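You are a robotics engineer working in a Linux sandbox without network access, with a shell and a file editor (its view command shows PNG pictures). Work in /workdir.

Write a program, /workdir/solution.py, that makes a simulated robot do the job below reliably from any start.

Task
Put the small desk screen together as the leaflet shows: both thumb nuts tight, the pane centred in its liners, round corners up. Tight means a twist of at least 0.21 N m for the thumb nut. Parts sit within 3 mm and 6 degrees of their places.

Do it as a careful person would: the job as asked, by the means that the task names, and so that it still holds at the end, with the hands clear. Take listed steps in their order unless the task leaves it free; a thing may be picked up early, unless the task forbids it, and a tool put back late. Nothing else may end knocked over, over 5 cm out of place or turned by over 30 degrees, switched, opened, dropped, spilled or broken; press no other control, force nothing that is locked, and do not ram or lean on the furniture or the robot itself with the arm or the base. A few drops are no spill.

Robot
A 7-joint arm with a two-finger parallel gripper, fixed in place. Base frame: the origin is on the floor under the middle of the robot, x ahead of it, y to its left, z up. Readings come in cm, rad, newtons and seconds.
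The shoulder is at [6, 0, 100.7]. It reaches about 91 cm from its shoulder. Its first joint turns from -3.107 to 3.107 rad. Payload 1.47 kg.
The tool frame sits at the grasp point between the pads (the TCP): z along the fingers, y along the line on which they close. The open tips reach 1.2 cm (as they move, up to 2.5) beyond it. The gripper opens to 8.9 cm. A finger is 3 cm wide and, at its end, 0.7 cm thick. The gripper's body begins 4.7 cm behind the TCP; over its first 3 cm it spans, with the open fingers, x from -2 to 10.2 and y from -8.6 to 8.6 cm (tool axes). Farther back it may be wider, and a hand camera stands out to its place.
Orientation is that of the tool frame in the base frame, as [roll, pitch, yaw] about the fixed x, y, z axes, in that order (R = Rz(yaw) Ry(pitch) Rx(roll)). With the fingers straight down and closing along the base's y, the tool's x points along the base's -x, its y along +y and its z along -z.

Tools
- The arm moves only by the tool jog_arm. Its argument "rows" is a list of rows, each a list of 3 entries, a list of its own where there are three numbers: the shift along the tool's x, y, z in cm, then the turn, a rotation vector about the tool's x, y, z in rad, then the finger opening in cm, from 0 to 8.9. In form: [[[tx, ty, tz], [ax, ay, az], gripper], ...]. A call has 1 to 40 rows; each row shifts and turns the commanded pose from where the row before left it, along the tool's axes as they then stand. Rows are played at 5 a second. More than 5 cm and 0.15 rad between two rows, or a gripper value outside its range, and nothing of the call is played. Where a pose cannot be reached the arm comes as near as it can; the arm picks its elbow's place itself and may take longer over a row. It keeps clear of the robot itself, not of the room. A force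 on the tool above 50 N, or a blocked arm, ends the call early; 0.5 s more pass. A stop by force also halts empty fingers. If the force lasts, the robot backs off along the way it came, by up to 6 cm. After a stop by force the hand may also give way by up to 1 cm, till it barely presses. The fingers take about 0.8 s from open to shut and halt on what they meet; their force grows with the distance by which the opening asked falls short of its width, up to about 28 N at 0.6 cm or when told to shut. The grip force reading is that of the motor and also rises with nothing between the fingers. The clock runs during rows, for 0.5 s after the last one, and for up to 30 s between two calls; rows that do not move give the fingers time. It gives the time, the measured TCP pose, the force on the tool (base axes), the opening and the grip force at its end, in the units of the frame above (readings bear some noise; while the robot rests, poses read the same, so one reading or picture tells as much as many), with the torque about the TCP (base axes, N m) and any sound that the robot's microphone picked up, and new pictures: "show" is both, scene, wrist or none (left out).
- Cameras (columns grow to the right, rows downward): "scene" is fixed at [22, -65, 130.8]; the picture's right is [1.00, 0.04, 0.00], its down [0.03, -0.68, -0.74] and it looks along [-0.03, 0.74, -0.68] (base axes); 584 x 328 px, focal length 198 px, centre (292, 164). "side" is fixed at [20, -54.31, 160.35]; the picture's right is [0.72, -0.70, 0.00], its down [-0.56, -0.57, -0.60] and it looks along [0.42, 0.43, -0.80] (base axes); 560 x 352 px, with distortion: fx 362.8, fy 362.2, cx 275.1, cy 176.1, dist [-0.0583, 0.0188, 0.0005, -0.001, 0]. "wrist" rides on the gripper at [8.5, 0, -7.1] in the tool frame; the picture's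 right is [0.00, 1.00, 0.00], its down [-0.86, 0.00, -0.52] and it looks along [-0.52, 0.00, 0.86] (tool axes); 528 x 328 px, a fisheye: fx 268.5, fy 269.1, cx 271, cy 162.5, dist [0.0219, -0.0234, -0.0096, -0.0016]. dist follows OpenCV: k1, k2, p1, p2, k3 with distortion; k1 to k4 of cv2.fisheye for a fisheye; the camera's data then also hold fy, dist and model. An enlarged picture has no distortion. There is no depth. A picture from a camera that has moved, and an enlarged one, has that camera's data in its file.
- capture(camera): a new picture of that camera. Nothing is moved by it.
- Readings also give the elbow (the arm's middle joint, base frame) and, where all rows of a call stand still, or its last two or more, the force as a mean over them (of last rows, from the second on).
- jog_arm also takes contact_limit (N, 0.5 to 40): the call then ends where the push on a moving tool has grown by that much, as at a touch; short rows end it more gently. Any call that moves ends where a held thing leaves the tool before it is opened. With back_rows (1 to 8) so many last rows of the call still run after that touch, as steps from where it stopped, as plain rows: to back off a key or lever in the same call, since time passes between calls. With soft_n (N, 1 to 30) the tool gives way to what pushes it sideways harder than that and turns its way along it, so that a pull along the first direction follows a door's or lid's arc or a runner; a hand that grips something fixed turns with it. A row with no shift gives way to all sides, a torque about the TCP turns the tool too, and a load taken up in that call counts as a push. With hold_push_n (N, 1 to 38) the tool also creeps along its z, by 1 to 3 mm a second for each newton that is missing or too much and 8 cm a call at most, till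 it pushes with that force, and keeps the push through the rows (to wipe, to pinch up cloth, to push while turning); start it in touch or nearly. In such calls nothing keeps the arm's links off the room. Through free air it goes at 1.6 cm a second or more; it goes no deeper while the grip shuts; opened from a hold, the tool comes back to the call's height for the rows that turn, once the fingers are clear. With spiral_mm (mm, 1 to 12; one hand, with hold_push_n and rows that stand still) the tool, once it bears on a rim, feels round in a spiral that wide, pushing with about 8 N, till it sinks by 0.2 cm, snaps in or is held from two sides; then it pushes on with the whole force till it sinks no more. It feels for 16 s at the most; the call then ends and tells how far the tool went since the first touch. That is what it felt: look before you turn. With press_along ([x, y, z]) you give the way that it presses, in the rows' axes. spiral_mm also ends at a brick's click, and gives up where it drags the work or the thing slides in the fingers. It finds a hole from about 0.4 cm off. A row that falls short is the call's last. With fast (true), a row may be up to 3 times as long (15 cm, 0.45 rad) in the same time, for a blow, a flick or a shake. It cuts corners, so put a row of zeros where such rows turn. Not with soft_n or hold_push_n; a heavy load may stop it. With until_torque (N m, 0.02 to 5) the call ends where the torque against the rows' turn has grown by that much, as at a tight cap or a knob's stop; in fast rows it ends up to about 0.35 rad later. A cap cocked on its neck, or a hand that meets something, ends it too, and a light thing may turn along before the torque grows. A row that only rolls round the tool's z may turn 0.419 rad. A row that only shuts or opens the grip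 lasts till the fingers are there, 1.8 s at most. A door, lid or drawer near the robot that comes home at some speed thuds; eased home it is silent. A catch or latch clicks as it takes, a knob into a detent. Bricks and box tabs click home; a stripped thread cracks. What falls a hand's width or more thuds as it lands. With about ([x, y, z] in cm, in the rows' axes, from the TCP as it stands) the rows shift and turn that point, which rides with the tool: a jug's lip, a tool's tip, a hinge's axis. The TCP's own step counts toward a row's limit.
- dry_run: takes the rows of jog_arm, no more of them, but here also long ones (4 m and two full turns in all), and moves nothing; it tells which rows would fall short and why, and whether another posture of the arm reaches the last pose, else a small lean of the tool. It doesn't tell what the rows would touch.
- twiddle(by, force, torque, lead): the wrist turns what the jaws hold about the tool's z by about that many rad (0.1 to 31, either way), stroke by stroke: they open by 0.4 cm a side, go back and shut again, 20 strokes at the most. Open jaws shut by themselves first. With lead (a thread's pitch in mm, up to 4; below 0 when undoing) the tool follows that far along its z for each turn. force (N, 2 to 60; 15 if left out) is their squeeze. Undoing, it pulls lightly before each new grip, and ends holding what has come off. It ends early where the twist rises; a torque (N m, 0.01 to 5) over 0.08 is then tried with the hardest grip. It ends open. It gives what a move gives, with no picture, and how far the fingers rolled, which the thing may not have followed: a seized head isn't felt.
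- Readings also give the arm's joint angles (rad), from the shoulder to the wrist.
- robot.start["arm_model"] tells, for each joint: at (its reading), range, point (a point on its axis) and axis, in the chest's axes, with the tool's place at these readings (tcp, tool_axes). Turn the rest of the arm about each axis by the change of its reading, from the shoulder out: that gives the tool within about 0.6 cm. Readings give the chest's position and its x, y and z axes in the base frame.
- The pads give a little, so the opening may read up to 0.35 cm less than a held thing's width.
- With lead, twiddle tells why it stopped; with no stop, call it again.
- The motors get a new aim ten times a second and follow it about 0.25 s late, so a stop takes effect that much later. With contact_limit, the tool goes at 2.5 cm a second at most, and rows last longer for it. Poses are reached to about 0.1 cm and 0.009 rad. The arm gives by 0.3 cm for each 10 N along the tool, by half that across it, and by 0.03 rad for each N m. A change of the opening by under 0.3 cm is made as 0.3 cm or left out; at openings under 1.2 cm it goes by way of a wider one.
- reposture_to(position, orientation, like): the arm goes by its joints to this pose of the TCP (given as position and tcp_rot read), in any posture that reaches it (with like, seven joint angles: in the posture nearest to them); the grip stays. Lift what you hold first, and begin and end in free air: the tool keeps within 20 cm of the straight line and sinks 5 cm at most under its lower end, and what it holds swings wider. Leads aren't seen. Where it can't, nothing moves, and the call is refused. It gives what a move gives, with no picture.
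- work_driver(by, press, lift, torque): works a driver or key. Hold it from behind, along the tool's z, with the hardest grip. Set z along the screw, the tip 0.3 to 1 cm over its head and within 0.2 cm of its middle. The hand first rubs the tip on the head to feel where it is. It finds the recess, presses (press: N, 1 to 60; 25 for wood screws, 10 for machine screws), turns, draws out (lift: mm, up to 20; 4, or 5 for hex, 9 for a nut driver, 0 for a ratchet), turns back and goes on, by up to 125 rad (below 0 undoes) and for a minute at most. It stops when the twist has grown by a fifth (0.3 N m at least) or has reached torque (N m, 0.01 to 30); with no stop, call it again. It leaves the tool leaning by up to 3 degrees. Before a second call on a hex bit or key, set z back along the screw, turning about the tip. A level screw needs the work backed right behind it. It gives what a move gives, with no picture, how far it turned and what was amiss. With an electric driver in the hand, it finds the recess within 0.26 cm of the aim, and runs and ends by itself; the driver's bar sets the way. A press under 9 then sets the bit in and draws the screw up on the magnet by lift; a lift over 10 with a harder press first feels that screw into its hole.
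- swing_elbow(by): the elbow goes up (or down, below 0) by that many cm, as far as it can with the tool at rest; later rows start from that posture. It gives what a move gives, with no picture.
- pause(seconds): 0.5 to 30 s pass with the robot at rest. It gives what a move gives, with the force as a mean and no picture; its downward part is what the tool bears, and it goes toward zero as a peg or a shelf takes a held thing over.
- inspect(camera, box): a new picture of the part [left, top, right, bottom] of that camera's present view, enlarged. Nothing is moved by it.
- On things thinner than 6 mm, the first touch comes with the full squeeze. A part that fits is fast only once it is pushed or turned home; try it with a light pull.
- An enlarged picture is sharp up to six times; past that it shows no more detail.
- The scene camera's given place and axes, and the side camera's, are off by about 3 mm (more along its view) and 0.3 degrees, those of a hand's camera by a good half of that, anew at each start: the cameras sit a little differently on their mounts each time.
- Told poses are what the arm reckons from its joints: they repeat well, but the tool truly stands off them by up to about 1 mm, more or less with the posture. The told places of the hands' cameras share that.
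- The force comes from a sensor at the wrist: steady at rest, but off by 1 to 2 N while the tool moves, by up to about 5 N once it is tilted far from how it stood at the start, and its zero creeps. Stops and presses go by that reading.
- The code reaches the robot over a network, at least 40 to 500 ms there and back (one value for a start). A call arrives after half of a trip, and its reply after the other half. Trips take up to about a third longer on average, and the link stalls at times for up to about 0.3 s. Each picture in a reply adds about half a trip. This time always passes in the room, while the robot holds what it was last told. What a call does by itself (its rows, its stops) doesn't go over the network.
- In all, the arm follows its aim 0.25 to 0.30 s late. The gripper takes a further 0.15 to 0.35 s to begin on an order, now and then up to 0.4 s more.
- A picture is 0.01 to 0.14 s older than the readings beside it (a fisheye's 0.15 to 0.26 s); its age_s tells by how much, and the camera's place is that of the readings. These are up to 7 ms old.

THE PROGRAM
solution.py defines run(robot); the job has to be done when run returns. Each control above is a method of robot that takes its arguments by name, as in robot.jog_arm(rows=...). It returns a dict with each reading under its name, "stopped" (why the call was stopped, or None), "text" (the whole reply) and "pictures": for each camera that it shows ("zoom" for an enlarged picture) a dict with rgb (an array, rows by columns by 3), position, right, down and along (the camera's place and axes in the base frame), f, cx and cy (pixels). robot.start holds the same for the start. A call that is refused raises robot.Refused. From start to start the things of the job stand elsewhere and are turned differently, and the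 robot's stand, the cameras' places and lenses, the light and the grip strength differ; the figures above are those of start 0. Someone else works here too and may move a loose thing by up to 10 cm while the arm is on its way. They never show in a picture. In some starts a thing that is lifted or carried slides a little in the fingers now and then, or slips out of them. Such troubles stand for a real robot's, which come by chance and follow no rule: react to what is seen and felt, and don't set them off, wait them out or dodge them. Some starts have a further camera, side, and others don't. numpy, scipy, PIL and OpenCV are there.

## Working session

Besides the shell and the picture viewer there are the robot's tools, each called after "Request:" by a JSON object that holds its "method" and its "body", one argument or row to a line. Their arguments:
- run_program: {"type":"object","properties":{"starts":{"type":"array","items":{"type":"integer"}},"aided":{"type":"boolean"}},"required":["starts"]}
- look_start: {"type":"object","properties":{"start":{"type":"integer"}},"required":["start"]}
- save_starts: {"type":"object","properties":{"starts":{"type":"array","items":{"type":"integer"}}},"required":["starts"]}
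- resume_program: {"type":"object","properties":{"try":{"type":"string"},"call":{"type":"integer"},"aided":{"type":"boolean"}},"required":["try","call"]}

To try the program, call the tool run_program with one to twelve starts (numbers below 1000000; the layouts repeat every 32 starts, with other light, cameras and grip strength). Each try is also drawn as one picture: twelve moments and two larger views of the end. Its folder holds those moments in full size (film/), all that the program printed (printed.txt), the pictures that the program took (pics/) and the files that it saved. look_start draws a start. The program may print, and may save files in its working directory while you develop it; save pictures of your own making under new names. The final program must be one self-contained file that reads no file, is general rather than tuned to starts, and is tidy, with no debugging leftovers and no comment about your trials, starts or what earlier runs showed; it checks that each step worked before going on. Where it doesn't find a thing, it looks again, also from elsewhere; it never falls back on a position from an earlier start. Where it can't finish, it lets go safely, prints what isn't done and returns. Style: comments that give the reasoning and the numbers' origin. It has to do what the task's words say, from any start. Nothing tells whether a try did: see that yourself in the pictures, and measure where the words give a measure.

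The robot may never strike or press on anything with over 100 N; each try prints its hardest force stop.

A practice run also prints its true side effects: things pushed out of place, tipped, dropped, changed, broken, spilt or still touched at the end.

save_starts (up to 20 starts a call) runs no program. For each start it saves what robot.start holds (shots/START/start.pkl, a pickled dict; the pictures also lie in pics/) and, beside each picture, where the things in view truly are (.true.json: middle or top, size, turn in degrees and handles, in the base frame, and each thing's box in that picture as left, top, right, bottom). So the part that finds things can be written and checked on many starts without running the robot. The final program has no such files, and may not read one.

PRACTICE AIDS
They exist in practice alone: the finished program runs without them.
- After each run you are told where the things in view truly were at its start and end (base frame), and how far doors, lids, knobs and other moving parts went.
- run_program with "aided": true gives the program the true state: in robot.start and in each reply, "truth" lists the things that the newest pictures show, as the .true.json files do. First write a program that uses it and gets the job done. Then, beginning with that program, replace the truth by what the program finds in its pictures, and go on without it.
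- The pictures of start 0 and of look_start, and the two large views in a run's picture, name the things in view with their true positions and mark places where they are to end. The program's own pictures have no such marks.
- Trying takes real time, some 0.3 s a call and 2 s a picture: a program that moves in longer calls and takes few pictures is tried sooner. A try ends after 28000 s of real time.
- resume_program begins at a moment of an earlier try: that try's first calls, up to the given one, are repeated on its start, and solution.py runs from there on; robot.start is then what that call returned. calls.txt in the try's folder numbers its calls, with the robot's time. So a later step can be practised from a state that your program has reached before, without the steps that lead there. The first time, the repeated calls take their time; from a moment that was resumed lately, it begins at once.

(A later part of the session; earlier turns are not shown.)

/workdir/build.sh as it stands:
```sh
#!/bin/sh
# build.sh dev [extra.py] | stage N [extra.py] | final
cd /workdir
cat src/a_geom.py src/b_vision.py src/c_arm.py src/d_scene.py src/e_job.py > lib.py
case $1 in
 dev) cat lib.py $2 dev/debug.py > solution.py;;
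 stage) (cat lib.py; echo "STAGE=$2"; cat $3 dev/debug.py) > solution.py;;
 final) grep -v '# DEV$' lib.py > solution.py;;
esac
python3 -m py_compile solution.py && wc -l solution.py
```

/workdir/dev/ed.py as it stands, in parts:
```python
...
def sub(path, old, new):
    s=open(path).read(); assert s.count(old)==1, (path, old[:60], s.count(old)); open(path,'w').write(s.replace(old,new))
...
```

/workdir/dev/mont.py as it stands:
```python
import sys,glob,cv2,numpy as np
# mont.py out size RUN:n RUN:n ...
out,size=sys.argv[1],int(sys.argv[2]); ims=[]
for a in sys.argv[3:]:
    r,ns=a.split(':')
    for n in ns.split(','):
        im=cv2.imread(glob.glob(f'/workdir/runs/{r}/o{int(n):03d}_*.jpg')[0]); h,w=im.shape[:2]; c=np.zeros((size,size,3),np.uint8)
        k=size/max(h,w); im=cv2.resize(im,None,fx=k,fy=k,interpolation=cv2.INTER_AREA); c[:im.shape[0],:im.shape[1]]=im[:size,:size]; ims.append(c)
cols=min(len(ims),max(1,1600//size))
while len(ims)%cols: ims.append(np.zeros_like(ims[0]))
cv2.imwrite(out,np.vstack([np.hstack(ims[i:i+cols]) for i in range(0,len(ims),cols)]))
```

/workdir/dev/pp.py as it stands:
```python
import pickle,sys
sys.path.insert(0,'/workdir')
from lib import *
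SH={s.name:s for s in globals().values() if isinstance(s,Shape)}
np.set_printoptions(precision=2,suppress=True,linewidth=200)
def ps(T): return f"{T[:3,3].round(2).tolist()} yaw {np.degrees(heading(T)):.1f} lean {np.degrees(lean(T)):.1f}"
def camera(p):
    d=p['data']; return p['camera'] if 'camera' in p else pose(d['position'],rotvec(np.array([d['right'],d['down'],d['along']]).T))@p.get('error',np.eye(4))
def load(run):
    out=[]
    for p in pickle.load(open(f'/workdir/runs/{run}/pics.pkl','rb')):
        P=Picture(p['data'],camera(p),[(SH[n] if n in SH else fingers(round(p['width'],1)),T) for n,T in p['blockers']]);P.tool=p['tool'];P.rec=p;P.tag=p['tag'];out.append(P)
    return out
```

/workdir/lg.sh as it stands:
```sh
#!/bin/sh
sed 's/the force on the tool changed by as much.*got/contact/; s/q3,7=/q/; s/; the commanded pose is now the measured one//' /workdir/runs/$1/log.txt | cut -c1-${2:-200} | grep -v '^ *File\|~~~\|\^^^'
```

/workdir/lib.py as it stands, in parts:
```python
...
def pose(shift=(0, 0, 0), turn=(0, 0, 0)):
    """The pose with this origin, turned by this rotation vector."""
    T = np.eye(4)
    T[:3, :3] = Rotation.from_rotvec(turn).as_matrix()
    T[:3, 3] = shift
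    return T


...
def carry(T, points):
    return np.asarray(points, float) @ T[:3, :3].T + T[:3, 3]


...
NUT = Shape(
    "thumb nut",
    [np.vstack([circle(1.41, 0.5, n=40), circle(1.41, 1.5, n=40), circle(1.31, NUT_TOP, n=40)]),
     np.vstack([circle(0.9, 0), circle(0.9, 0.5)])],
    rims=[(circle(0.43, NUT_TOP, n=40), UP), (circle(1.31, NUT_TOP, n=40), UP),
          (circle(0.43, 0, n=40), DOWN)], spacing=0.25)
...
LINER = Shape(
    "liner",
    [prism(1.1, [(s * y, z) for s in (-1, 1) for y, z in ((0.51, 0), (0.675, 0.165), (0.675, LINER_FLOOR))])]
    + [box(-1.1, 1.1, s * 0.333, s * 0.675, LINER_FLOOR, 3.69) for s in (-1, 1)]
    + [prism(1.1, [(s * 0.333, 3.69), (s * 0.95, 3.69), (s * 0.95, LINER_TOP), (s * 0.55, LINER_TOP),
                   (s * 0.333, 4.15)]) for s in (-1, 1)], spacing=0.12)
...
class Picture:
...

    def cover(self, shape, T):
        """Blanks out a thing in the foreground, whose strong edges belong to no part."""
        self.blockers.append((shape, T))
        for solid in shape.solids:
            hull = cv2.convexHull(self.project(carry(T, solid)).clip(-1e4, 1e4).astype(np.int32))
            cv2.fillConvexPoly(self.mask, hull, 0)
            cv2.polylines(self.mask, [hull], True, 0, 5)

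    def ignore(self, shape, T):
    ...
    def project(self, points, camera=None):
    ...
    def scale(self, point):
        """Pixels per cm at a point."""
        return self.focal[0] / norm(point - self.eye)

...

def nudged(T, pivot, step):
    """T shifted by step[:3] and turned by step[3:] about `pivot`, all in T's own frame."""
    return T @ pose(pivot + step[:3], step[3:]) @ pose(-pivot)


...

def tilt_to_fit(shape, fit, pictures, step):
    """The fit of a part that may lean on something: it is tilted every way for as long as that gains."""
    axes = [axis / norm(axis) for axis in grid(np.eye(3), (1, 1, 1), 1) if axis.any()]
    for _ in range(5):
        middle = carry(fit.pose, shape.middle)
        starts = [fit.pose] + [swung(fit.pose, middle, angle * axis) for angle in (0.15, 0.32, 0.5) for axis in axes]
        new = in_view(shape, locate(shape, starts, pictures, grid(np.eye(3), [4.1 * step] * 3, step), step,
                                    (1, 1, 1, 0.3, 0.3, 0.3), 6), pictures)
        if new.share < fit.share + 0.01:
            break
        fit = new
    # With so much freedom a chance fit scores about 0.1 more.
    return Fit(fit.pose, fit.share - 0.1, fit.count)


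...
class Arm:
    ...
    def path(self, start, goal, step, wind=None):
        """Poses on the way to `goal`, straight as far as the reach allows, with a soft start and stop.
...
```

View /workdir/a.png

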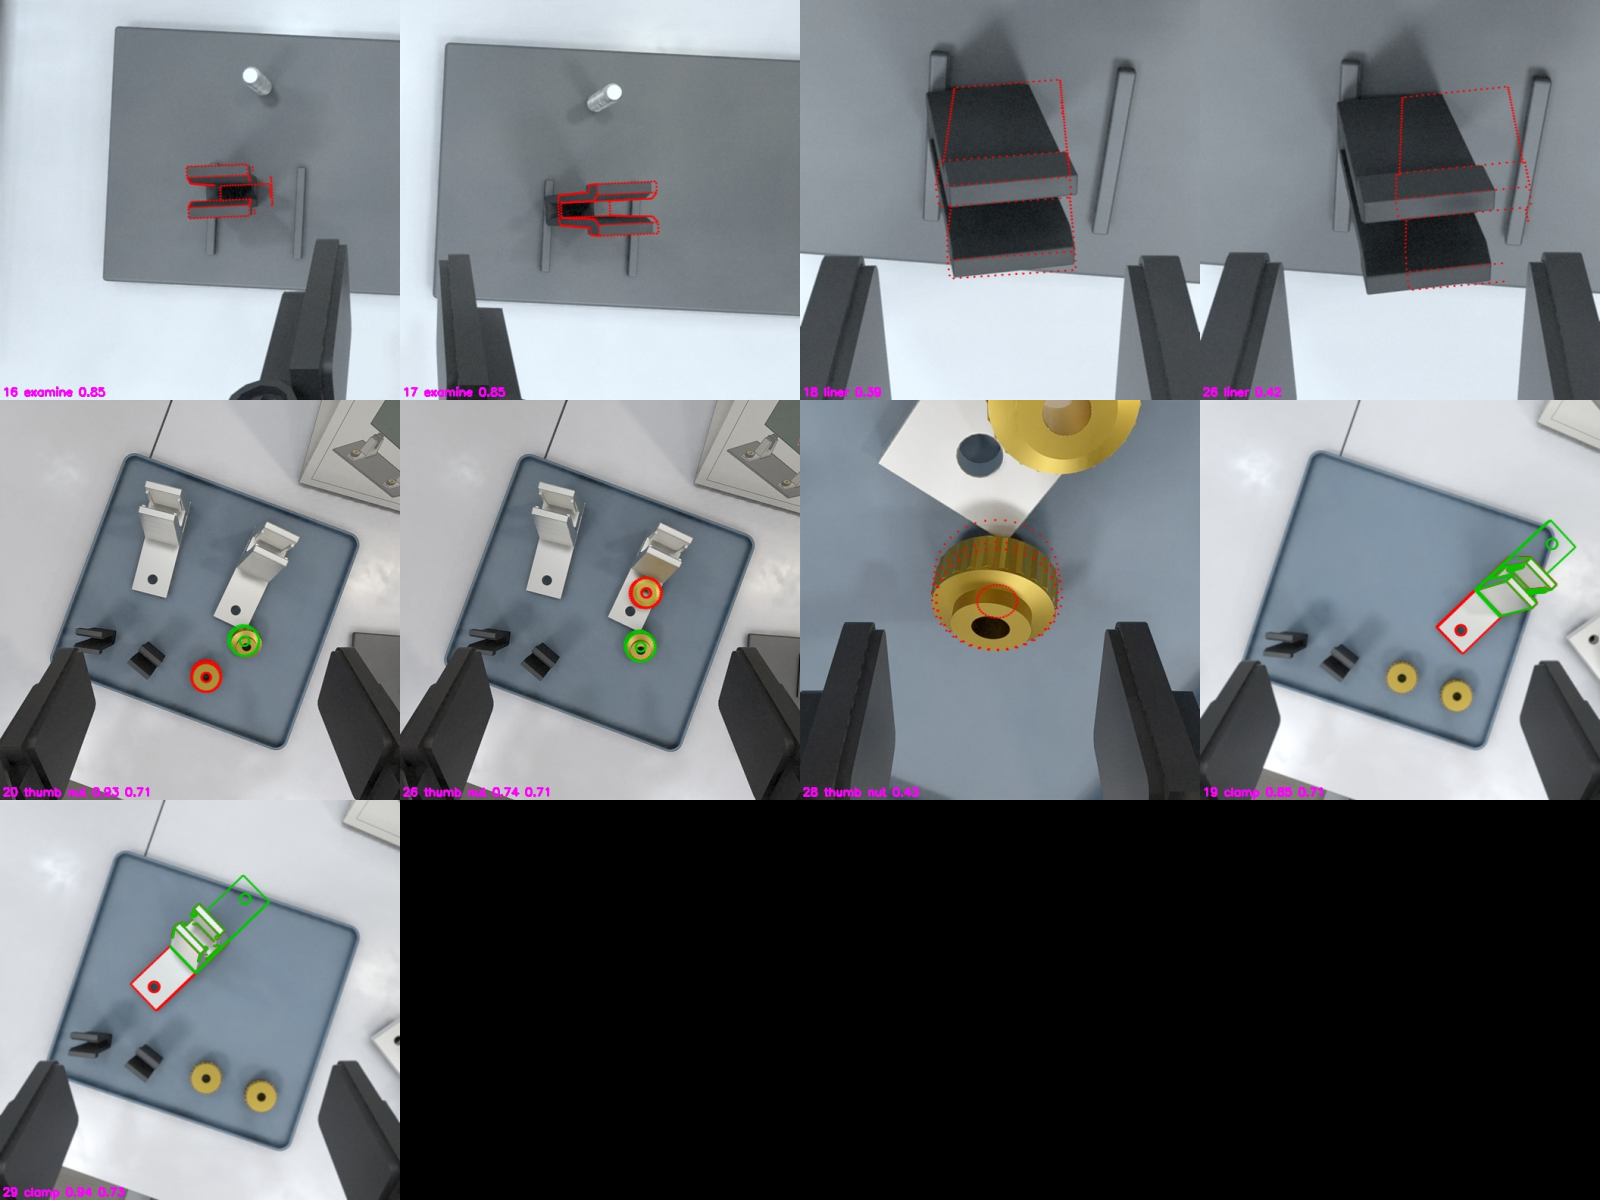

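```bash
cd /workdir && ./lg.sh 026_start2 150 | grep -v '^  #\|^t: \|FIT.*\(clamp\|thumb\|tray\|foot\)' | sed -n 4,60p; echo; ./lg.sh 026_start6 190 | grep -v '^  #\|^t: \|FIT.*\(clamp\|liner\|tray\|foot\)' | sed -n 4,60p
```

```text
FIT 6 pane pane [61.31, -40.3, 76.1] yaw -0.7 lean 0.2 share 0.96 n 249
FIT 9 liner liner [55.96, 33.61, 75.21] yaw 104.1 lean 0.0 share 0.82 n 354
FIT 9 liner liner [56.03, 28.6, 75.12] yaw 71.1 lean 0.0 share 0.82 n 171
FIT 10 liner liner [55.9, 33.57, 75.3] yaw 103.3 lean 0.2 share 0.98 n 214
FETCHED 1 t 50.7
   carry at 6
DROPPED at [61.2, 2.5, 78.83] yaw 59.0 lean 40.1
Trouble: forced drop.
FIT 15 liner liner [56.05, 28.62, 75.01] yaw 71.4 lean 0.1 share 0.83 n 174
FIT 15 liner liner [56.74, 18.44, 75.0] yaw 124.1 lean 0.1 share 0.48 n 336
FIT 16 examine liner [60.64, 2.82, 76.45] yaw -125.5 lean 85.8 share 0.75 n 651
FIT 17 examine liner [60.64, 2.82, 76.45] yaw -125.5 lean 85.8 share 0.75 n 651
   turn up [60.64, 2.82, 76.45] yaw -125.5 lean 85.8 tool [57.62, 5.01, 79.05] yaw -36.6 lean 149.4 -> [47.71, 8.86, 78.69] yaw -90.0 lean 124.8
   carry at 2
FIT 18 examine liner [47.72, 11.04, 75.0] yaw -179.5 lean 0.2 share 0.73 n 617
FIT 19 examine liner [47.72, 11.04, 75.0] yaw -179.5 lean 0.2 share 0.73 n 617
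FIT 20 liner liner [56.01, 28.56, 75.24] yaw 71.2 lean 0.3 share 0.99 n 214
FETCHED 2 t 188.8
   carry at 4
DROPPED at [59.04, 22.61, 78.83] yaw 130.0 lean 40.1
Trouble: forced drop.
FIT 25 liner liner [66.66, 31.26, 75.24] yaw 118.6 lean 0.1 share 0.42 n 194
FIT 26 examine liner [59.91, 21.51, 76.07] yaw -73.7 lean 85.9 share 0.87 n 525
FIT 27 examine liner [59.91, 21.51, 76.07] yaw -73.7 lean 85.9 share 0.87 n 525
   turn up [59.91, 21.51, 76.07] yaw -73.7 lean 85.9 tool [55.73, 20.33, 78.49] yaw -164.9 lean 134.2 -> [55.09, 33.03, 79.77] yaw -45.0 lean 139.9
Trouble: the fingers met something on the way to the liner.
FIT 32 liner liner [49.71, 12.82, 75.24] yaw 130.7 lean 0.1 share 0.69 n 225
FIT 33 liner liner [48.78, 11.94, 74.91] yaw 125.2 lean 0.1 share 0.27 n 244
Trouble: the liner is not where it was seen.
FIT 38 liner liner [49.3, 12.44, 75.31] yaw 130.3 lean 0.0 share 0.59 n 216
FIT 39 examine liner [53.16, 18.38, 76.54] yaw 2.5 lean 87.6 share 0.54 n 670
FIT 40 examine liner [53.16, 18.38, 76.54] yaw 2.5 lean 87.6 share 0.54 n 670
FIT 41 hunt liner [34.86, 4.9, 75.39] yaw 113.6 lean 0.4 share 0.62 n 259
FIT 41 hunt liner [49.76, 0.18, 75.28] yaw 9.6 lean 2.1 share 0.60 n 229
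Trouble: the arm fell short of a pose.
FIT 46 liner liner [49.47, 12.58, 75.22] yaw 131.7 lean 0.0 share 0.59 n 197
FIT 47 examine liner [53.14, 18.39, 76.51] yaw 2.5 lean 86.1 share 0.54 n 663
FIT 48 examine liner [53.14, 18.39, 76.51] yaw 2.5 lean 86.1 share 0.54 n 663
FIT 49 hunt liner [33.71, 12.4, 75.46] yaw 94.7 lean 1.0 share 0.57 n 332
FIT 49 hunt liner [35.76, 5.35, 75.39] yaw 114.2 lean 0.3 share 0.55 n 311
Trouble: the arm fell short of a pose.
FIT 54 liner liner [66.66, 31.3, 75.18] yaw 116.1 lean 0.0 share 0.44 n 192
FIT 55 examine liner [53.16, 17.98, 75.59] yaw 1.7 lean 83.8 share 0.57 n 628
FIT 56 examine liner [53.16, 17.98, 75.59] yaw 1.7 lean 83.8 share 0.57 n 628
FIT 57 hunt liner [35.21, 5.21, 75.2] yaw 114.4 lean 1.6 share 0.65 n 298
FIT 57 hunt liner [38.32, 4.57, 74.79] yaw 133.2 lean 2.1 share 0.52 n 264
Trouble: the arm fell short of a pose.
FIT 62 liner liner [50.37, 13.34, 75.31] yaw 131.5 lean 0.0 share 0.60 n 270
FIT 63 examine liner [53.14, 18.36, 76.55] yaw 2.7 lean 86.3 share 0.54 n 663
FIT 64 examine liner [53.14, 18.36, 76.55] yaw 2.7 lean 86.3 share 0.54 n 663
FIT 65 hunt liner [35.05, 5.03, 75.28] yaw 114.1 lean 0.1 share 0.65 n 268
FIT 65 hunt liner [34.28, 7.1, 75.38] yaw 114.2 lean 0.3 share 0.57 n 266
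Trouble: the arm fell short of a pose.
FIT 70 liner liner [69.54, 32.19, 75.37] yaw 113.2 lean 0.0 share 0.56 n 348
FIT 71 examine liner [53.16, 18.41, 76.45] yaw 2.7 lean 86.1 share 0.56 n 663
FIT 72 examine liner [53.16, 18.41, 76.45] yaw 2.7 lean 86.1 share 0.56 n 663
FIT 73 hunt liner [35.36, 5.16, 75.46] yaw 114.1 lean 0.7 share 0.64 n 276

FIT 6 pane pane [49.72, -45.82, 76.1] yaw -0.6 lean 0.1 share 0.79 n 236
FIT 7 pane pane [49.78, -45.95, 76.11] yaw -0.9 lean 0.2 share 0.98 n 251
FIT 9 thumb nut thumb nut [49.13, 11.76, 75.21] yaw 0.0 lean 0.0 share 0.90 n 177
FIT 9 thumb nut thumb nut [49.37, 6.55, 75.27] yaw 0.9 lean 0.0 share 0.87 n 186
FIT 11 thumb nut thumb nut [49.35, 6.55, 75.37] yaw 0.9 lean 0.1 share 0.96 n 186
FETCHED 1 t 70.4
   carry at 2
DROPPED at [53.41, 1.42, 82.78] yaw 131.6 lean 63.0
Trouble: forced drop.
FIT 15 thumb nut thumb nut [49.08, 11.71, 75.17] yaw 0.0 lean 0.0 share 0.90 n 177
FIT 15 thumb nut thumb nut [46.18, 7.23, 75.18] yaw -1.2 lean 0.0 share 0.67 n 186
FIT 17 examine thumb nut [50.04, -3.94, 77.62] yaw 94.6 lean 94.9 share 0.75 n 159
FIT 18 examine thumb nut [50.04, -3.94, 77.62] yaw 94.6 lean 94.9 share 0.75 n 159
   turn up [50.04, -3.94, 77.62] yaw 94.6 lean 94.9 tool [51.78, -3.81, 79.42] yaw -176.4 lean 148.3 -> [44.0, -3.55, 76.42] yaw -90.0 lean 116.8
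Trouble: the thumb nut is not between the fingers.
FIT 22 thumb nut thumb nut [49.11, 11.74, 75.18] yaw 0.0 lean 0.0 share 0.89 n 177
FIT 22 thumb nut thumb nut [46.25, 7.28, 75.23] yaw 1.9 lean 0.0 share 0.67 n 186
FIT 24 examine thumb nut [53.36, -8.22, 76.81] yaw -86.6 lean 94.4 share 0.51 n 284
FIT 25 examine thumb nut [53.36, -8.22, 76.81] yaw -86.6 lean 94.4 share 0.51 n 284
FIT 26 hunt thumb nut [45.87, 7.24, 75.28] yaw 1.3 lean 5.1 share 0.59 n 133
FIT 26 hunt thumb nut [47.02, 3.66, 75.51] yaw -0.0 lean 0.9 share 0.45 n 178
FIT 27 examine thumb nut [43.03, 11.7, 76.18] yaw 90.7 lean 94.6 share 0.65 n 204
FIT 28 examine thumb nut [43.03, 11.7, 76.18] yaw 90.7 lean 94.6 share 0.65 n 204
FIT 29 hunt thumb nut [46.08, 7.63, 76.62] yaw -178.1 lean 176.9 share 0.72 n 101
FIT 29 hunt thumb nut [48.26, 3.1, 77.03] yaw 4.1 lean 100.2 share 0.61 n 152
FIT 30 examine thumb nut [43.79, 4.58, 77.61] yaw 91.8 lean 97.3 share 0.71 n 264
FIT 31 examine thumb nut [43.79, 4.58, 77.61] yaw 91.8 lean 97.3 share 0.71 n 264
   turn up [43.79, 4.58, 77.61] yaw 91.8 lean 97.3 tool [45.47, 4.7, 79.42] yaw -173.4 lean 150.0 -> [43.93, -7.62, 76.36] yaw -90.0 lean 112.8
Trouble: the fingers met something on the way to the thumb nut.
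FIT 35 thumb nut thumb nut [49.1, 11.73, 75.17] yaw 0.0 lean 0.0 share 0.91 n 177
FIT 35 thumb nut thumb nut [46.05, 7.28, 75.12] yaw 1.3 lean 0.0 share 0.63 n 186
FIT 37 examine thumb nut [46.73, 4.78, 76.78] yaw -89.5 lean 92.6 share 0.61 n 248
FIT 38 examine thumb nut [46.73, 4.78, 76.78] yaw -89.5 lean 92.6 share 0.61 n 248
FIT 39 hunt thumb nut [46.41, 7.52, 74.82] yaw 0.0 lean 1.2 share 0.66 n 174
FIT 39 hunt thumb nut [33.79, 5.65, 75.3] yaw 1.6 lean 1.1 share 0.51 n 186
FIT 40 examine thumb nut [43.28, 11.92, 77.14] yaw 92.8 lean 90.6 share 0.68 n 281
FIT 41 examine thumb nut [43.28, 11.92, 77.14] yaw 92.8 lean 90.6 share 0.68 n 281
   turn up [43.28, 11.92, 77.14] yaw 92.8 lean 90.6 tool [45.24, 12.0, 79.13] yaw -178.6 lean 156.6 -> [43.93, -3.65, 76.76] yaw -90.0 lean 112.8
Trouble: the thumb nut is not between the fingers.
FIT 45 thumb nut thumb nut [49.07, 11.72, 75.2] yaw 0.0 lean 0.0 share 0.92 n 177
FIT 45 thumb nut thumb nut [46.07, 7.29, 75.26] yaw 0.4 lean 0.0 share 0.59 n 186
FIT 47 examine thumb nut [46.2, 7.46, 77.6] yaw -77.0 lean 177.5 share 0.56 n 273
FIT 48 examine thumb nut [46.2, 7.46, 77.6] yaw -77.0 lean 177.5 share 0.56 n 273
FIT 49 hunt thumb nut [45.67, 7.63, 75.3] yaw -0.0 lean 1.8 share 0.67 n 175
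FIT 49 hunt thumb nut [33.16, 10.82, 75.29] yaw -1.3 lean 6.1 share 0.53 n 186
FIT 50 examine thumb nut [46.7, 5.76, 77.12] yaw -76.8 lean 90.7 share 0.53 n 243
FIT 51 examine thumb nut [46.7, 5.76, 77.12] yaw -76.8 lean 90.7 share 0.53 n 243
FIT 52 hunt thumb nut [31.24, 4.06, 76.7] yaw -152.9 lean 90.0 share 0.79 n 159
FIT 52 hunt thumb nut [46.08, 7.57, 77.1] yaw 92.1 lean 175.0 share 0.75 n 125
Trouble: the arm fell short of a pose.
FIT 56 thumb nut thumb nut [49.11, 11.71, 75.27] yaw 0.0 lean 0.0 share 0.93 n 177
FIT 56 thumb nut thumb nut [46.04, 7.22, 75.13] yaw 1.7 lean 0.0 share 0.63 n 186
FIT 58 examine thumb nut [46.24, 7.01, 76.7] yaw 89.0 lean 178.4 share 0.56 n 271
FIT 59 examine thumb nut [46.24, 7.01, 76.7] yaw 89.0 lean 178.4 share 0.56 n 271
FIT 60 hunt thumb nut [45.75, 7.62, 74.95] yaw 0.0 lean 2.2 share 0.75 n 177
FIT 60 hunt thumb nut [33.29, 10.77, 75.54] yaw 4.6 lean 4.9 share 0.56 n 186
FIT 61 examine thumb nut [43.59, 5.03, 77.29] yaw 93.7 lean 89.0 share 0.63 n 301
```

```bash
cd /workdir && for s in liner "thumb nut" clamp; do echo $s; for d in runs/024_* runs/022_*; do grep -h "^FIT [0-9]* $s $s" $d/log.txt | head -2 | awk '{print $(NF-2)}'; done | sort -n | tr '\n' ' '; echo; done; ./lg.sh 026_start9 190 | grep -v '^  #\|^t: \|FIT.*\(clamp\|liner\|tray\|foot\)' | sed -n 4,60p
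```

```text
liner
0.80 0.80 0.81 0.81 0.81 0.81 0.81 0.81 0.81 0.82 0.82 0.82 0.82 0.83 0.83 0.84 0.84 0.84 0.84 0.85 0.85 0.85 0.85 0.86 0.86 0.86 0.87 0.87 0.88 0.89 0.89 0.89 0.90 0.90 0.91 0.93 
thumb nut
0.86 0.88 0.88 0.89 0.89 0.89 0.90 0.90 0.90 0.90 0.91 0.91 0.91 0.91 0.91 0.91 0.91 0.91 0.91 0.91 0.91 0.92 0.92 0.92 0.93 0.93 0.93 0.94 0.94 0.94 0.94 0.94 0.94 0.95 0.96 0.96 
clamp
0.85 0.86 0.87 0.87 0.87 0.88 0.89 0.89 0.89 0.89 0.89 0.89 0.89 0.90 0.90 0.90 0.90 0.90 0.90 0.90 0.91 0.91 0.91 0.91 0.91 0.91 0.91 0.92 0.92 0.92 0.92 0.92 0.92 0.93 0.93 0.94 
FIT 6 pane pane [61.46, -47.21, 76.18] yaw 163.4 lean 0.2 share 0.99 n 252
FIT 8 thumb nut thumb nut [59.02, 11.82, 75.31] yaw 2.9 lean 0.0 share 0.91 n 186
FIT 8 thumb nut thumb nut [58.98, 17.04, 75.28] yaw 0.0 lean 0.0 share 0.89 n 177
FIT 10 thumb nut thumb nut [59.08, 11.77, 75.38] yaw 2.9 lean 0.0 share 0.96 n 186
FETCHED 1 t 49.6
   carry at 2
DROPPED at [67.48, -2.62, 79.57] yaw 53.1 lean 63.0
Trouble: forced drop.
FIT 14 thumb nut thumb nut [58.96, 16.95, 75.35] yaw 0.0 lean 0.0 share 0.93 n 177
FIT 14 thumb nut thumb nut [58.74, 22.62, 75.2] yaw 0.0 lean 0.0 share 0.54 n 178
FIT 16 examine thumb nut [62.48, -1.43, 76.57] yaw -41.0 lean 179.7 share 0.93 n 291
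FIT 17 examine thumb nut [62.48, -1.43, 76.57] yaw -41.0 lean 179.7 share 0.93 n 291
   turn up [62.48, -1.43, 76.57] yaw -41.0 lean 179.7 tool [62.33, -2.72, 77.93] yaw -96.4 lean 124.0 -> [54.44, -0.48, 77.68] yaw 90.0 lean 145.7
   carry at 2
FIT 18 examine thumb nut [54.68, 2.07, 77.7] yaw -23.0 lean 172.8 share 0.59 n 276
FIT 19 examine thumb nut [54.68, 2.07, 77.7] yaw -23.0 lean 172.8 share 0.59 n 276
FIT 20 hunt thumb nut [54.17, 1.88, 74.94] yaw 0.0 lean 1.8 share 0.64 n 160
FIT 20 hunt thumb nut [55.15, 1.26, 75.16] yaw 0.0 lean 0.4 share 0.57 n 160
FIT 21 hunt thumb nut [54.65, 2.11, 76.7] yaw 155.6 lean 178.3 share 0.70 n 104
FIT 21 hunt thumb nut [55.83, 11.06, 76.57] yaw -90.4 lean 89.9 share 0.69 n 154
FIT 22 examine thumb nut [53.08, 12.17, 76.94] yaw 101.5 lean 89.2 share 0.51 n 308
FIT 23 examine thumb nut [53.08, 12.17, 76.94] yaw 101.5 lean 89.2 share 0.51 n 308
FIT 24 hunt thumb nut [58.86, 22.45, 74.76] yaw 0.0 lean 3.2 share 0.55 n 177
FIT 24 hunt thumb nut [59.53, 27.11, 75.17] yaw 0.2 lean 1.7 share 0.47 n 186
FIT 25 examine thumb nut [53.32, 21.09, 76.24] yaw 95.8 lean 91.5 share 0.53 n 325
FIT 26 examine thumb nut [53.32, 21.09, 76.24] yaw 95.8 lean 91.5 share 0.53 n 325
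FIT 27 hunt thumb nut [70.43, 24.7, 77.46] yaw 0.8 lean 97.3 share 0.83 n 157
FIT 27 hunt thumb nut [66.12, 24.37, 76.95] yaw 4.7 lean 96.3 share 0.79 n 154
FIT 28 examine thumb nut [77.78, 23.57, 76.52] yaw -88.3 lean 89.7 share 0.45 n 343
FIT 29 examine thumb nut [77.78, 23.57, 76.52] yaw -88.3 lean 89.7 share 0.45 n 343
FIT 30 examine thumb nut [65.61, 17.32, 77.57] yaw -55.1 lean 175.1 share 0.36 n 188
FIT 31 examine thumb nut [65.61, 17.32, 77.57] yaw -55.1 lean 175.1 share 0.36 n 188
FIT 32 hunt thumb nut [83.21, -2.93, 75.53] yaw -0.3 lean 5.4 share 0.49 n 187
FIT 32 hunt thumb nut [84.47, -2.13, 75.23] yaw 2.4 lean 5.6 share 0.46 n 143
FIT 33 hunt thumb nut [83.86, -21.28, 76.75] yaw 173.5 lean 93.6 share 0.78 n 158
FIT 33 hunt thumb nut [83.66, -2.67, 77.26] yaw 24.8 lean 98.0 share 0.74 n 164
FIT 34 examine thumb nut [85.16, -13.88, 77.98] yaw -102.0 lean 87.3 share 0.57 n 209
FIT 35 examine thumb nut [85.16, -13.88, 77.98] yaw -102.0 lean 87.3 share 0.57 n 209
FIT 36 examine thumb nut [85.02, -0.87, 76.68] yaw -104.4 lean 89.7 share 0.72 n 285
FIT 37 examine thumb nut [85.02, -0.87, 76.68] yaw -104.4 lean 89.7 share 0.72 n 285
   turn up [85.02, -0.87, 76.68] yaw -104.4 lean 89.7 tool [82.61, -0.46, 78.27] yaw 173.2 lean 114.3 -> [54.44, 0.1, 77.43] yaw 90.0 lean 155.9
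Trouble: the fingers met something on the way to the thumb nut.
FIT 41 thumb nut thumb nut [58.98, 16.99, 75.31] yaw 0.0 lean 0.0 share 0.89 n 177
FIT 41 thumb nut thumb nut [59.34, 27.37, 75.28] yaw -7.8 lean 0.0 share 0.56 n 186
FIT 43 examine thumb nut [81.71, -0.65, 78.48] yaw 88.5 lean 92.4 share 0.66 n 311
FIT 44 examine thumb nut [81.71, -0.65, 78.48] yaw 88.5 lean 92.4 share 0.66 n 311
FIT 45 hunt thumb nut [59.13, 22.48, 74.89] yaw 0.1 lean 4.2 share 0.52 n 184
FIT 45 hunt thumb nut [60.26, 16.72, 75.6] yaw -0.0 lean 1.0 share 0.51 n 176
FIT 46 hunt thumb nut [70.98, 24.68, 76.63] yaw -9.9 lean 98.9 share 0.79 n 154
FIT 46 hunt thumb nut [70.52, 25.46, 76.0] yaw -85.8 lean 98.0 share 0.76 n 155
FIT 47 examine thumb nut [77.55, 23.07, 76.86] yaw -89.5 lean 96.5 share 0.53 n 318
FIT 48 examine thumb nut [77.55, 23.07, 76.86] yaw -89.5 lean 96.5 share 0.53 n 318
FIT 49 hunt thumb nut [83.83, -2.71, 75.52] yaw -0.5 lean 5.1 share 0.53 n 186
FIT 49 hunt thumb nut [84.87, -2.13, 75.3] yaw -4.2 lean 7.6 share 0.47 n 144
FIT 50 hunt thumb nut [84.18, -21.26, 76.89] yaw 172.6 lean 93.4 share 0.81 n 158
FIT 50 hunt thumb nut [85.2, -18.19, 76.47] yaw -8.0 lean 87.1 share 0.77 n 164
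FIT 51 examine thumb nut [85.38, -14.04, 76.24] yaw -117.5 lean 86.5 share 0.65 n 203
```

```bash
cd /workdir && python3 dev/mont.py a.png 320 026_start6:17,18,15,27,30 026_start9:18,19,21,27,36 026_start2:18,26,27,32,39 026_start2:40,41,38,47,48
```

```text
(no output)
```

View /workdir/a.png

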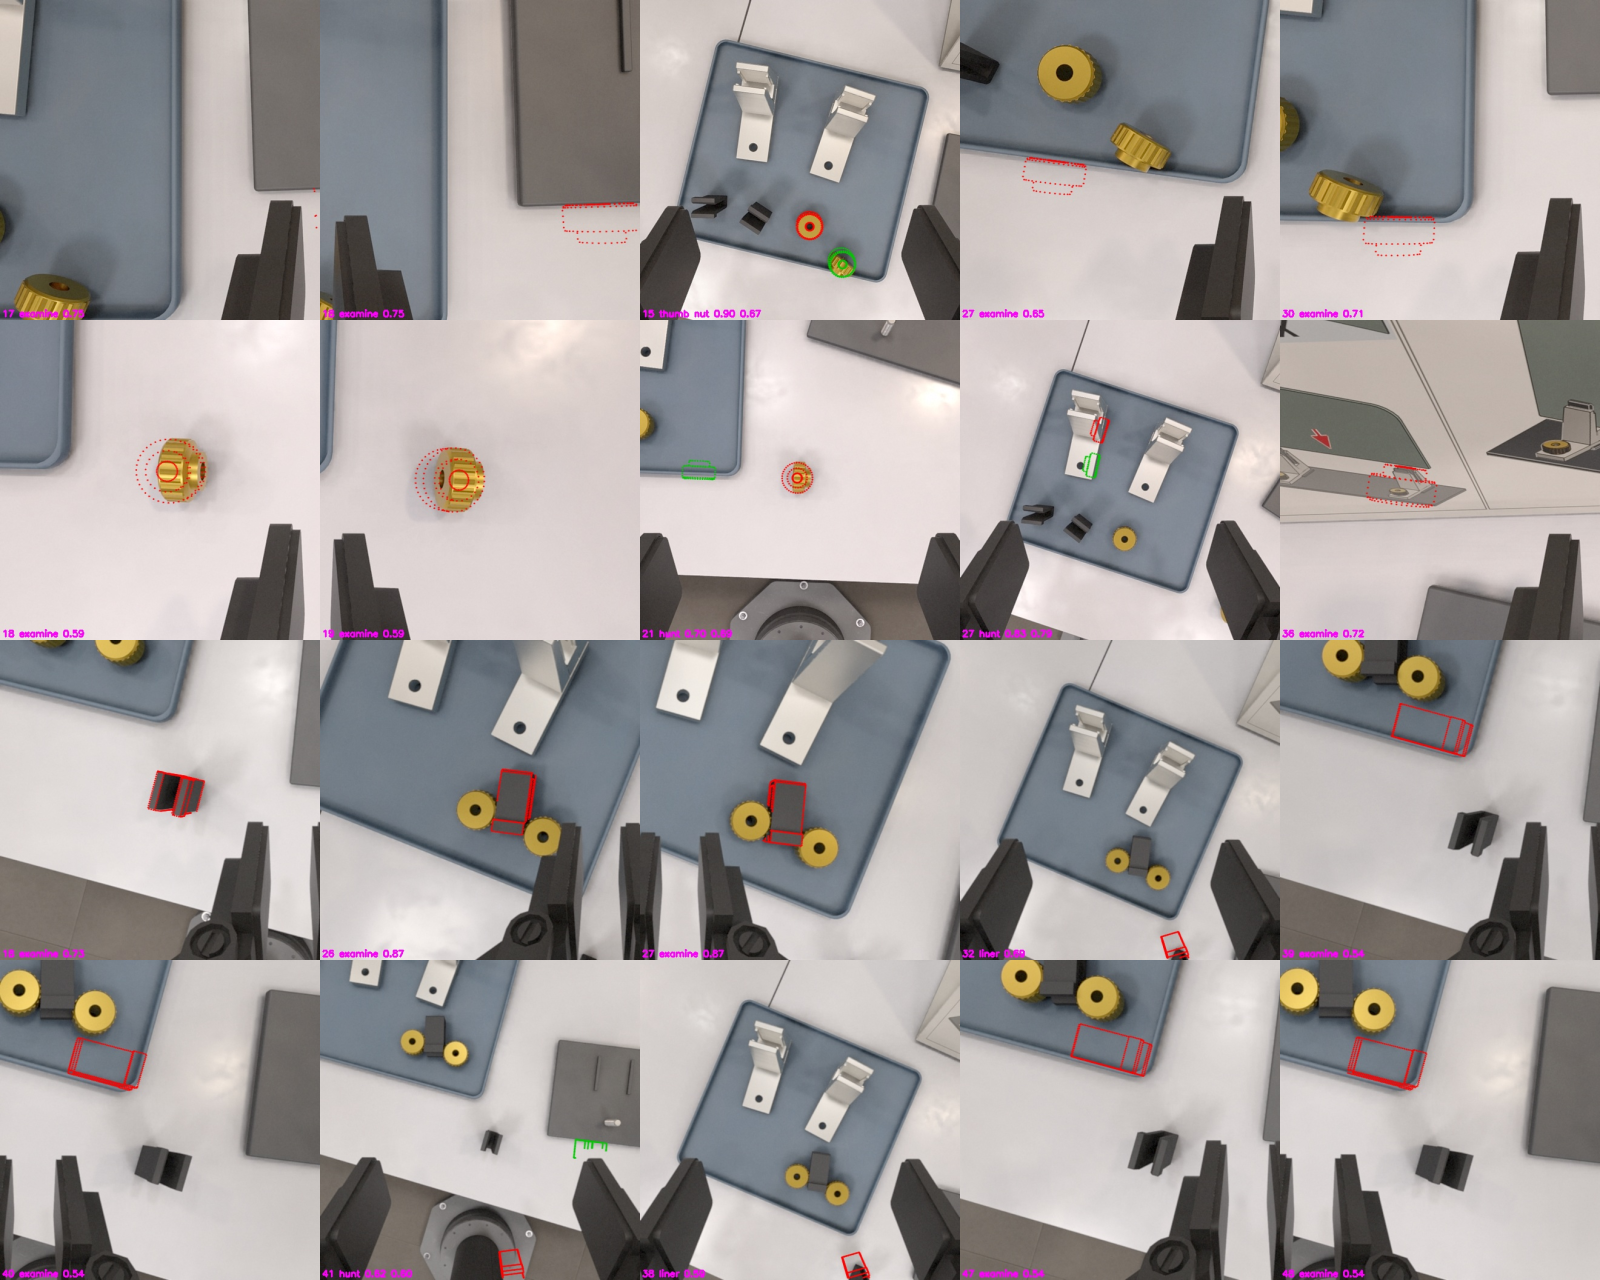

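```bash
cd /workdir && cat > dev/t_col.py <<'E'
import glob,os,sys
sys.path.insert(0,'/workdir/dev')
from pp import *
ims=[]
for d in sorted(glob.glob('/workdir/runs/024_*')+glob.glob('/workdir/runs/022_*')):
    P=load(os.path.basename(d))
    p=next(p for p in P if p.tag=='thumb nut')
    ims.append(cv2.resize(p.rgb,(266,266),interpolation=cv2.INTER_AREA))
    row=os.path.basename(d)+' '
    for tag,pt in (('thumb nut',[(0.9,0,1.6),(-0.9,0,1.6),(0,0.9,1.6),(0,-0.9,1.6)]),('liner',[(0,.75,4.5),(0,-.75,4.5),(0,0,2)]),('clamp',[(0,2,.8),(1,1,.8)])):
        q=next(q for q in P if q.tag==tag)
        u=q.project(carry(q.rec['fits'][0][1],pt)).astype(int)
        row+=f"{tag} {q.rgb[u[:,1],u[:,0]].mean(0).astype(int)} "
    print(row,'median',np.median(p.rgb.reshape(-1,3),0))
while len(ims)%6: ims.append(ims[0]*0)
cv2.imwrite('/workdir/a.png',np.vstack([np.hstack(ims[i:i+6]) for i in range(0,len(ims),6)])[:,:,::-1])
E
./build.sh dev >/dev/null; python3 dev/t_col.py
```

```text
022_start15 thumb nut [154 116  30] liner [42 40 41] clamp [197 188 182]  median [168. 161. 162.]
022_start16 thumb nut [132 101  24] liner [36 37 38] clamp [195 197 194]  median [126. 110. 110.]
022_start21 thumb nut [136 105  26] liner [43 43 46] clamp [206 207 207]  median [169. 169. 172.]
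022_start28 thumb nut [123  95  22] liner [33 33 34] clamp [185 184 180]  median [149. 148. 150.]
022_start8 thumb nut [133 106  25] liner [36 38 40] clamp [180 187 182]  median [ 75.  91. 104.]
022_start9 thumb nut [142 100  23] liner [37 34 34] clamp [207 190 180]  median [158. 146. 145.]
024_start15 thumb nut [155 117  30] liner [44 43 43] clamp [196 188 183]  median [168. 160. 161.]
024_start35 thumb nut [144 114  30] liner [40 42 44] clamp [212 216 214]  median [137. 130. 128.]
024_start40 thumb nut [148 123  36] liner [44 48 53] clamp [196 208 218]  median [ 86. 107. 131.]
024_start41 thumb nut [155 129  37] liner [46 49 52] clamp [213 226 228]  median [175. 186. 193.]
024_start44 thumb nut [175 135  41] liner [52 52 57] clamp [240 239 249]  median [200. 200. 214.]
024_start46 thumb nut [120  89  17] liner [36 35 34] clamp [167 161 150]  median [139. 134. 131.]
024_start49 thumb nut [135 107  28] liner [33 35 37] clamp [212 217 214]  median [158. 162. 167.]
024_start50 thumb nut [140 108  28] liner [36 37 39] clamp [207 208 207]  median [172. 171. 178.]
024_start52 thumb nut [129  94  22] liner [38 36 36] clamp [171 166 162]  median [123. 113. 110.]
024_start53 thumb nut [149 112  29] liner [42 41 42] clamp [216 211 202]  median [166. 160. 157.]
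024_start54 thumb nut [176 130  33] liner [47 44 43] clamp [232 225 212]  median [179. 169. 162.]
024_start57 thumb nut [130  95  21] liner [33 30 29] clamp [182 173 162]  median [141. 134. 128.]
```

View /workdir/a.png

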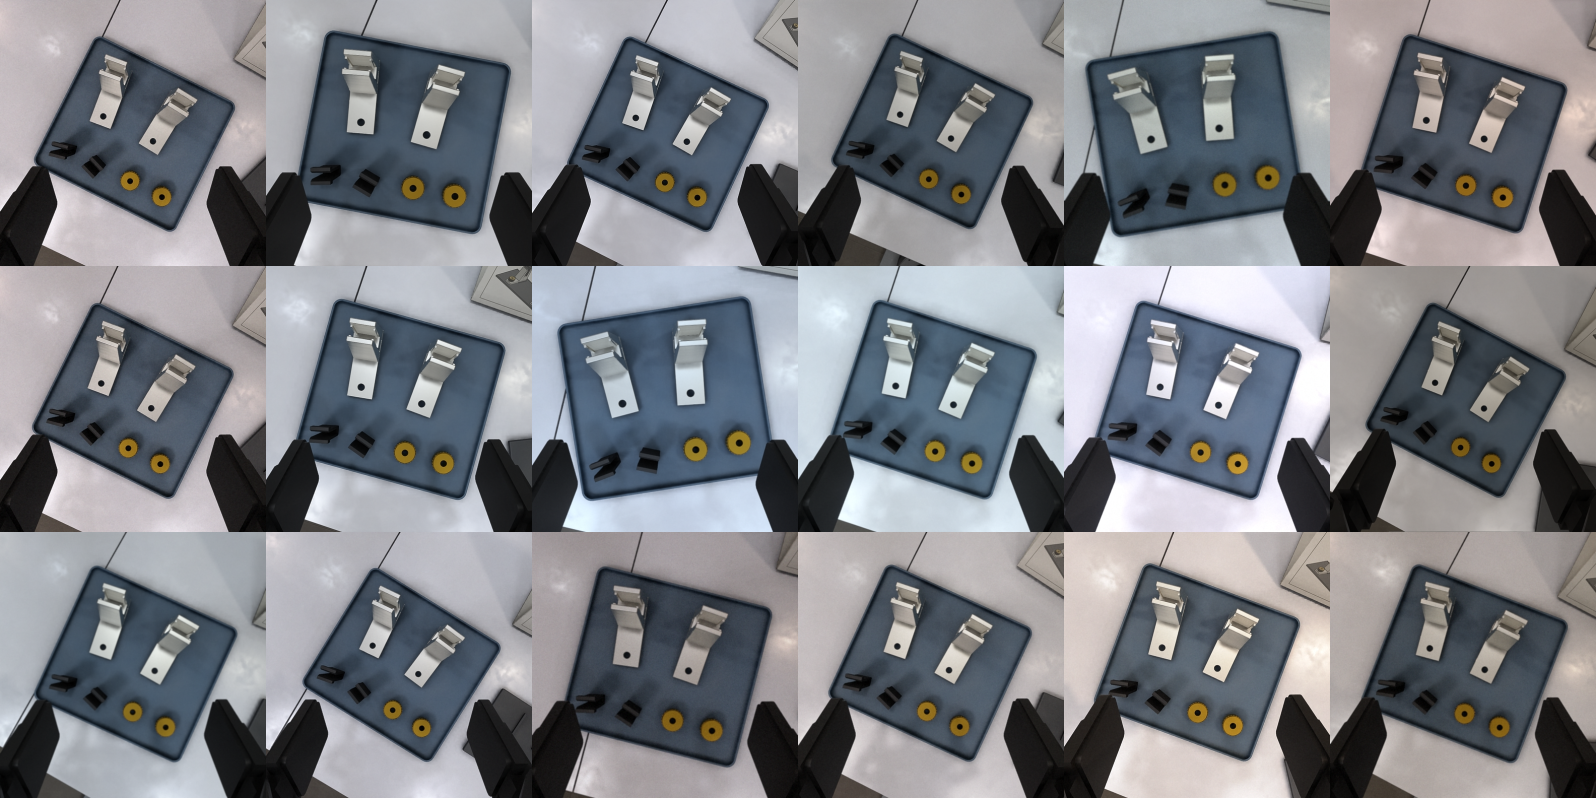

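```bash
cd /workdir && cp -r src src_v4 && cat dev/t_exam.py | head -40; cat dev/ed.py; cat > dev/e1.py <<'E'
exec(open('dev/ed.py').read())
sub(V,'''    def cover(self, shape, T):
        """Blanks out a thing in the foreground, whose strong edges belong to no part."""
        self.blockers.append((shape, T))
        for solid in shape.solids:
            hull = cv2.convexHull(self.project(carry(T, solid)).clip(-1e4, 1e4).astype(np.int32))
            cv2.fillConvexPoly(self.mask, hull, 0)
            cv2.polylines(self.mask, [hull], True, 0, 5)
''','''    def silhouette(self, shape, T):
        image = np.zeros(self.mask.shape, np.uint8)
        for solid in shape.solids:
            pixels = self.project(carry(T, solid)).clip(-1e4, 1e4).round().astype(np.int32)
            cv2.fillConvexPoly(image, cv2.convexHull(pixels), 1)
        return image > 0

    def coloured(self, shape):
        """The pixels that have a part's colour: a nut is brass, a liner black, and no part blue."""
        red, _, blue = cv2.split(cv2.blur(self.rgb, (3, 3)).astype(float))
        warmth = (red - blue) / (red + blue + 20)
        if shape is NUT:
            return warmth > 0.25
        return (warmth > -0.13) & (red < (100 if shape is LINER else 256))

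    def cover(self, shape, T):
        """Blanks out a thing in the foreground, whose strong edges belong to no part."""
        self.blockers.append((shape, T))
        self.mask[grown(self.silhouette(shape, T), 2)] = 0
''')
sub(V,'''def nudged(''','''def grown(patch, pixels):
    return cv2.distanceTransform((~patch).astype(np.uint8), cv2.DIST_L2, 3) <= pixels


def nudged(''')
sub(V,'''def tilt_to_fit(''','''def by_colour(shape, fit, pictures):
    """The fit, marked down where its silhouette lacks the part's colour.

    The knurl blurs the edges of a nut on its side, but nothing else is brass: for a nut it counts
    half how well the silhouette and the brass within 0.6 cm of it cover each other.
    """
    filled = area = spilt = 0
    for picture in pictures:
        colour, inside = picture.coloured(shape), picture.silhouette(shape, fit.pose)
        filled, area = filled + (colour & inside).sum(), area + inside.sum()
        spilt += (colour & ~inside & grown(inside, 0.6 * picture.scale(fit.pose[:3, 3]))).sum()
    fit.iou=filled / (area + spilt + 1); fit.fill=filled/(area+1); fit.raw=fit.share  # DEV
    if shape is NUT:
        fit.share = (fit.share + filled / (area + spilt + 1)) / 2
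    fit.share *= min(1, 1.3 * filled / (area + 1))
    return fit


def tilt_to_fit(''')
E
python3 dev/e1.py; ./build.sh dev
```

```text
import sys,time; sys.path.insert(0,'/workdir/dev')
from pp import *
import lib
SH['liner']=LINER
def pair(run,i):
    pk=pickle.load(open(f'/workdir/runs/{run}/pics.pkl','rb')); out=[]
    for p in pk[i:i+2]:
        P=Picture(p['data'],[(SH[n],T) for n,T in p['blockers'] if n!='fingers']); P.cover(fingers(round(p['width'],1)),p['tool']); out.append(P)
    # centre: where the two optical axes meet
    A=sum(np.eye(3)-np.outer(d,d) for d in [ray(P) for P in out]); b=sum((np.eye(3)-np.outer(ray(P),ray(P)))@P.eye for P in out)
    c=np.linalg.solve(A,b)
    z=[q for q in pk if q['tag']=='foot plate'][-1]['fits'][0][1][2,3]+0.2
    return SH[pk[i]['fits'][0][0]],out,np.r_[c[:2],z],pk[i]['fits'][0]
def ray(P):
    d=P.pose[:3,:3]@np.r_[(P.size/2-P.centre)/P.focal,1]; return d/norm(d)
CASES=[(2,21),(11,13),(11,16),(1,18),(1,22),(1,24),(13,14),(13,22),(17,17),(12,13),(12,16),(0,17),(6,14),(6,17),(2,24),(2,26),(11,19),(11,22),(1,27),(13,28)]
FREE=(1,1,1,0.3,0.3,0.3)
def polish(shape,fit,pictures):
    step=search_step(shape)/2
    ways=grid(np.eye(3),(1,1,1),1); ways=ways[norm(ways,1)>0]; ways/=norm(ways,1)[:,None]
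    for _ in range(5):
        T=fit.pose
        starts=[T]+[swung(T,carry(T,shape.middle),a*w) for a in (0.15,0.32,0.5) for w in ways]
        new=locate(shape,starts,pictures,grid(np.eye(3),(4.1*step,)*3,step),step,FREE,6)
        new.share*=min(1,1.5*max(p.edges(shape,new.pose)[3] for p in pictures))
        if new.share<fit.share+0.01: break
        fit=new
    return fit
if __name__=='__main__':
  ims=[]
  for s,i in CASES[int(sys.argv[1])::2]:
    shape,pics,c,old=pair(f'020_start{s}',i); t=time.time()
    rests=[(raised(r,h),per) for r,per in RESTS[shape] for h in (-0.1,0.7)]
    fits=sorted([f for r,per in rests for f in search(shape,[r],pics,c,(4,4),search_step(shape),per,FALLEN,4)],key=lambda f:-f.share)
    t1=time.time(); pol=[polish(shape,f,pics) for f in fits[:5]]; b=max(pol,key=lambda f:f.share)
    print(s,i,shape.name,'old %.2f'%old[2],[round(float(f.share),2) for f in fits[:5]],[round(float(f.share),2) for f in pol],carry(b.pose,shape.middle),'lean %.0f'%np.degrees(lean(b.pose)),'t %.0f %.0f'%(t1-t,time.time()-t1),flush=True)
A,S,J,G,V='src/c_arm.py','src/d_scene.py','src/e_job.py','src/a_geom.py','src/b_vision.py'
def sub(path, old, new):
    s=open(path).read(); assert s.count(old)==1, (path, old[:60], s.count(old)); open(path,'w').write(s.replace(old,new))
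def between(path, a, b, new):
    s=open(path).read(); assert s.count(a)==1,(a,s.count(a)); i=s.index(a); j=s.index(b,i); open(path,'w').write(s[:i]+new+s[j:])
1871 solution.py
```

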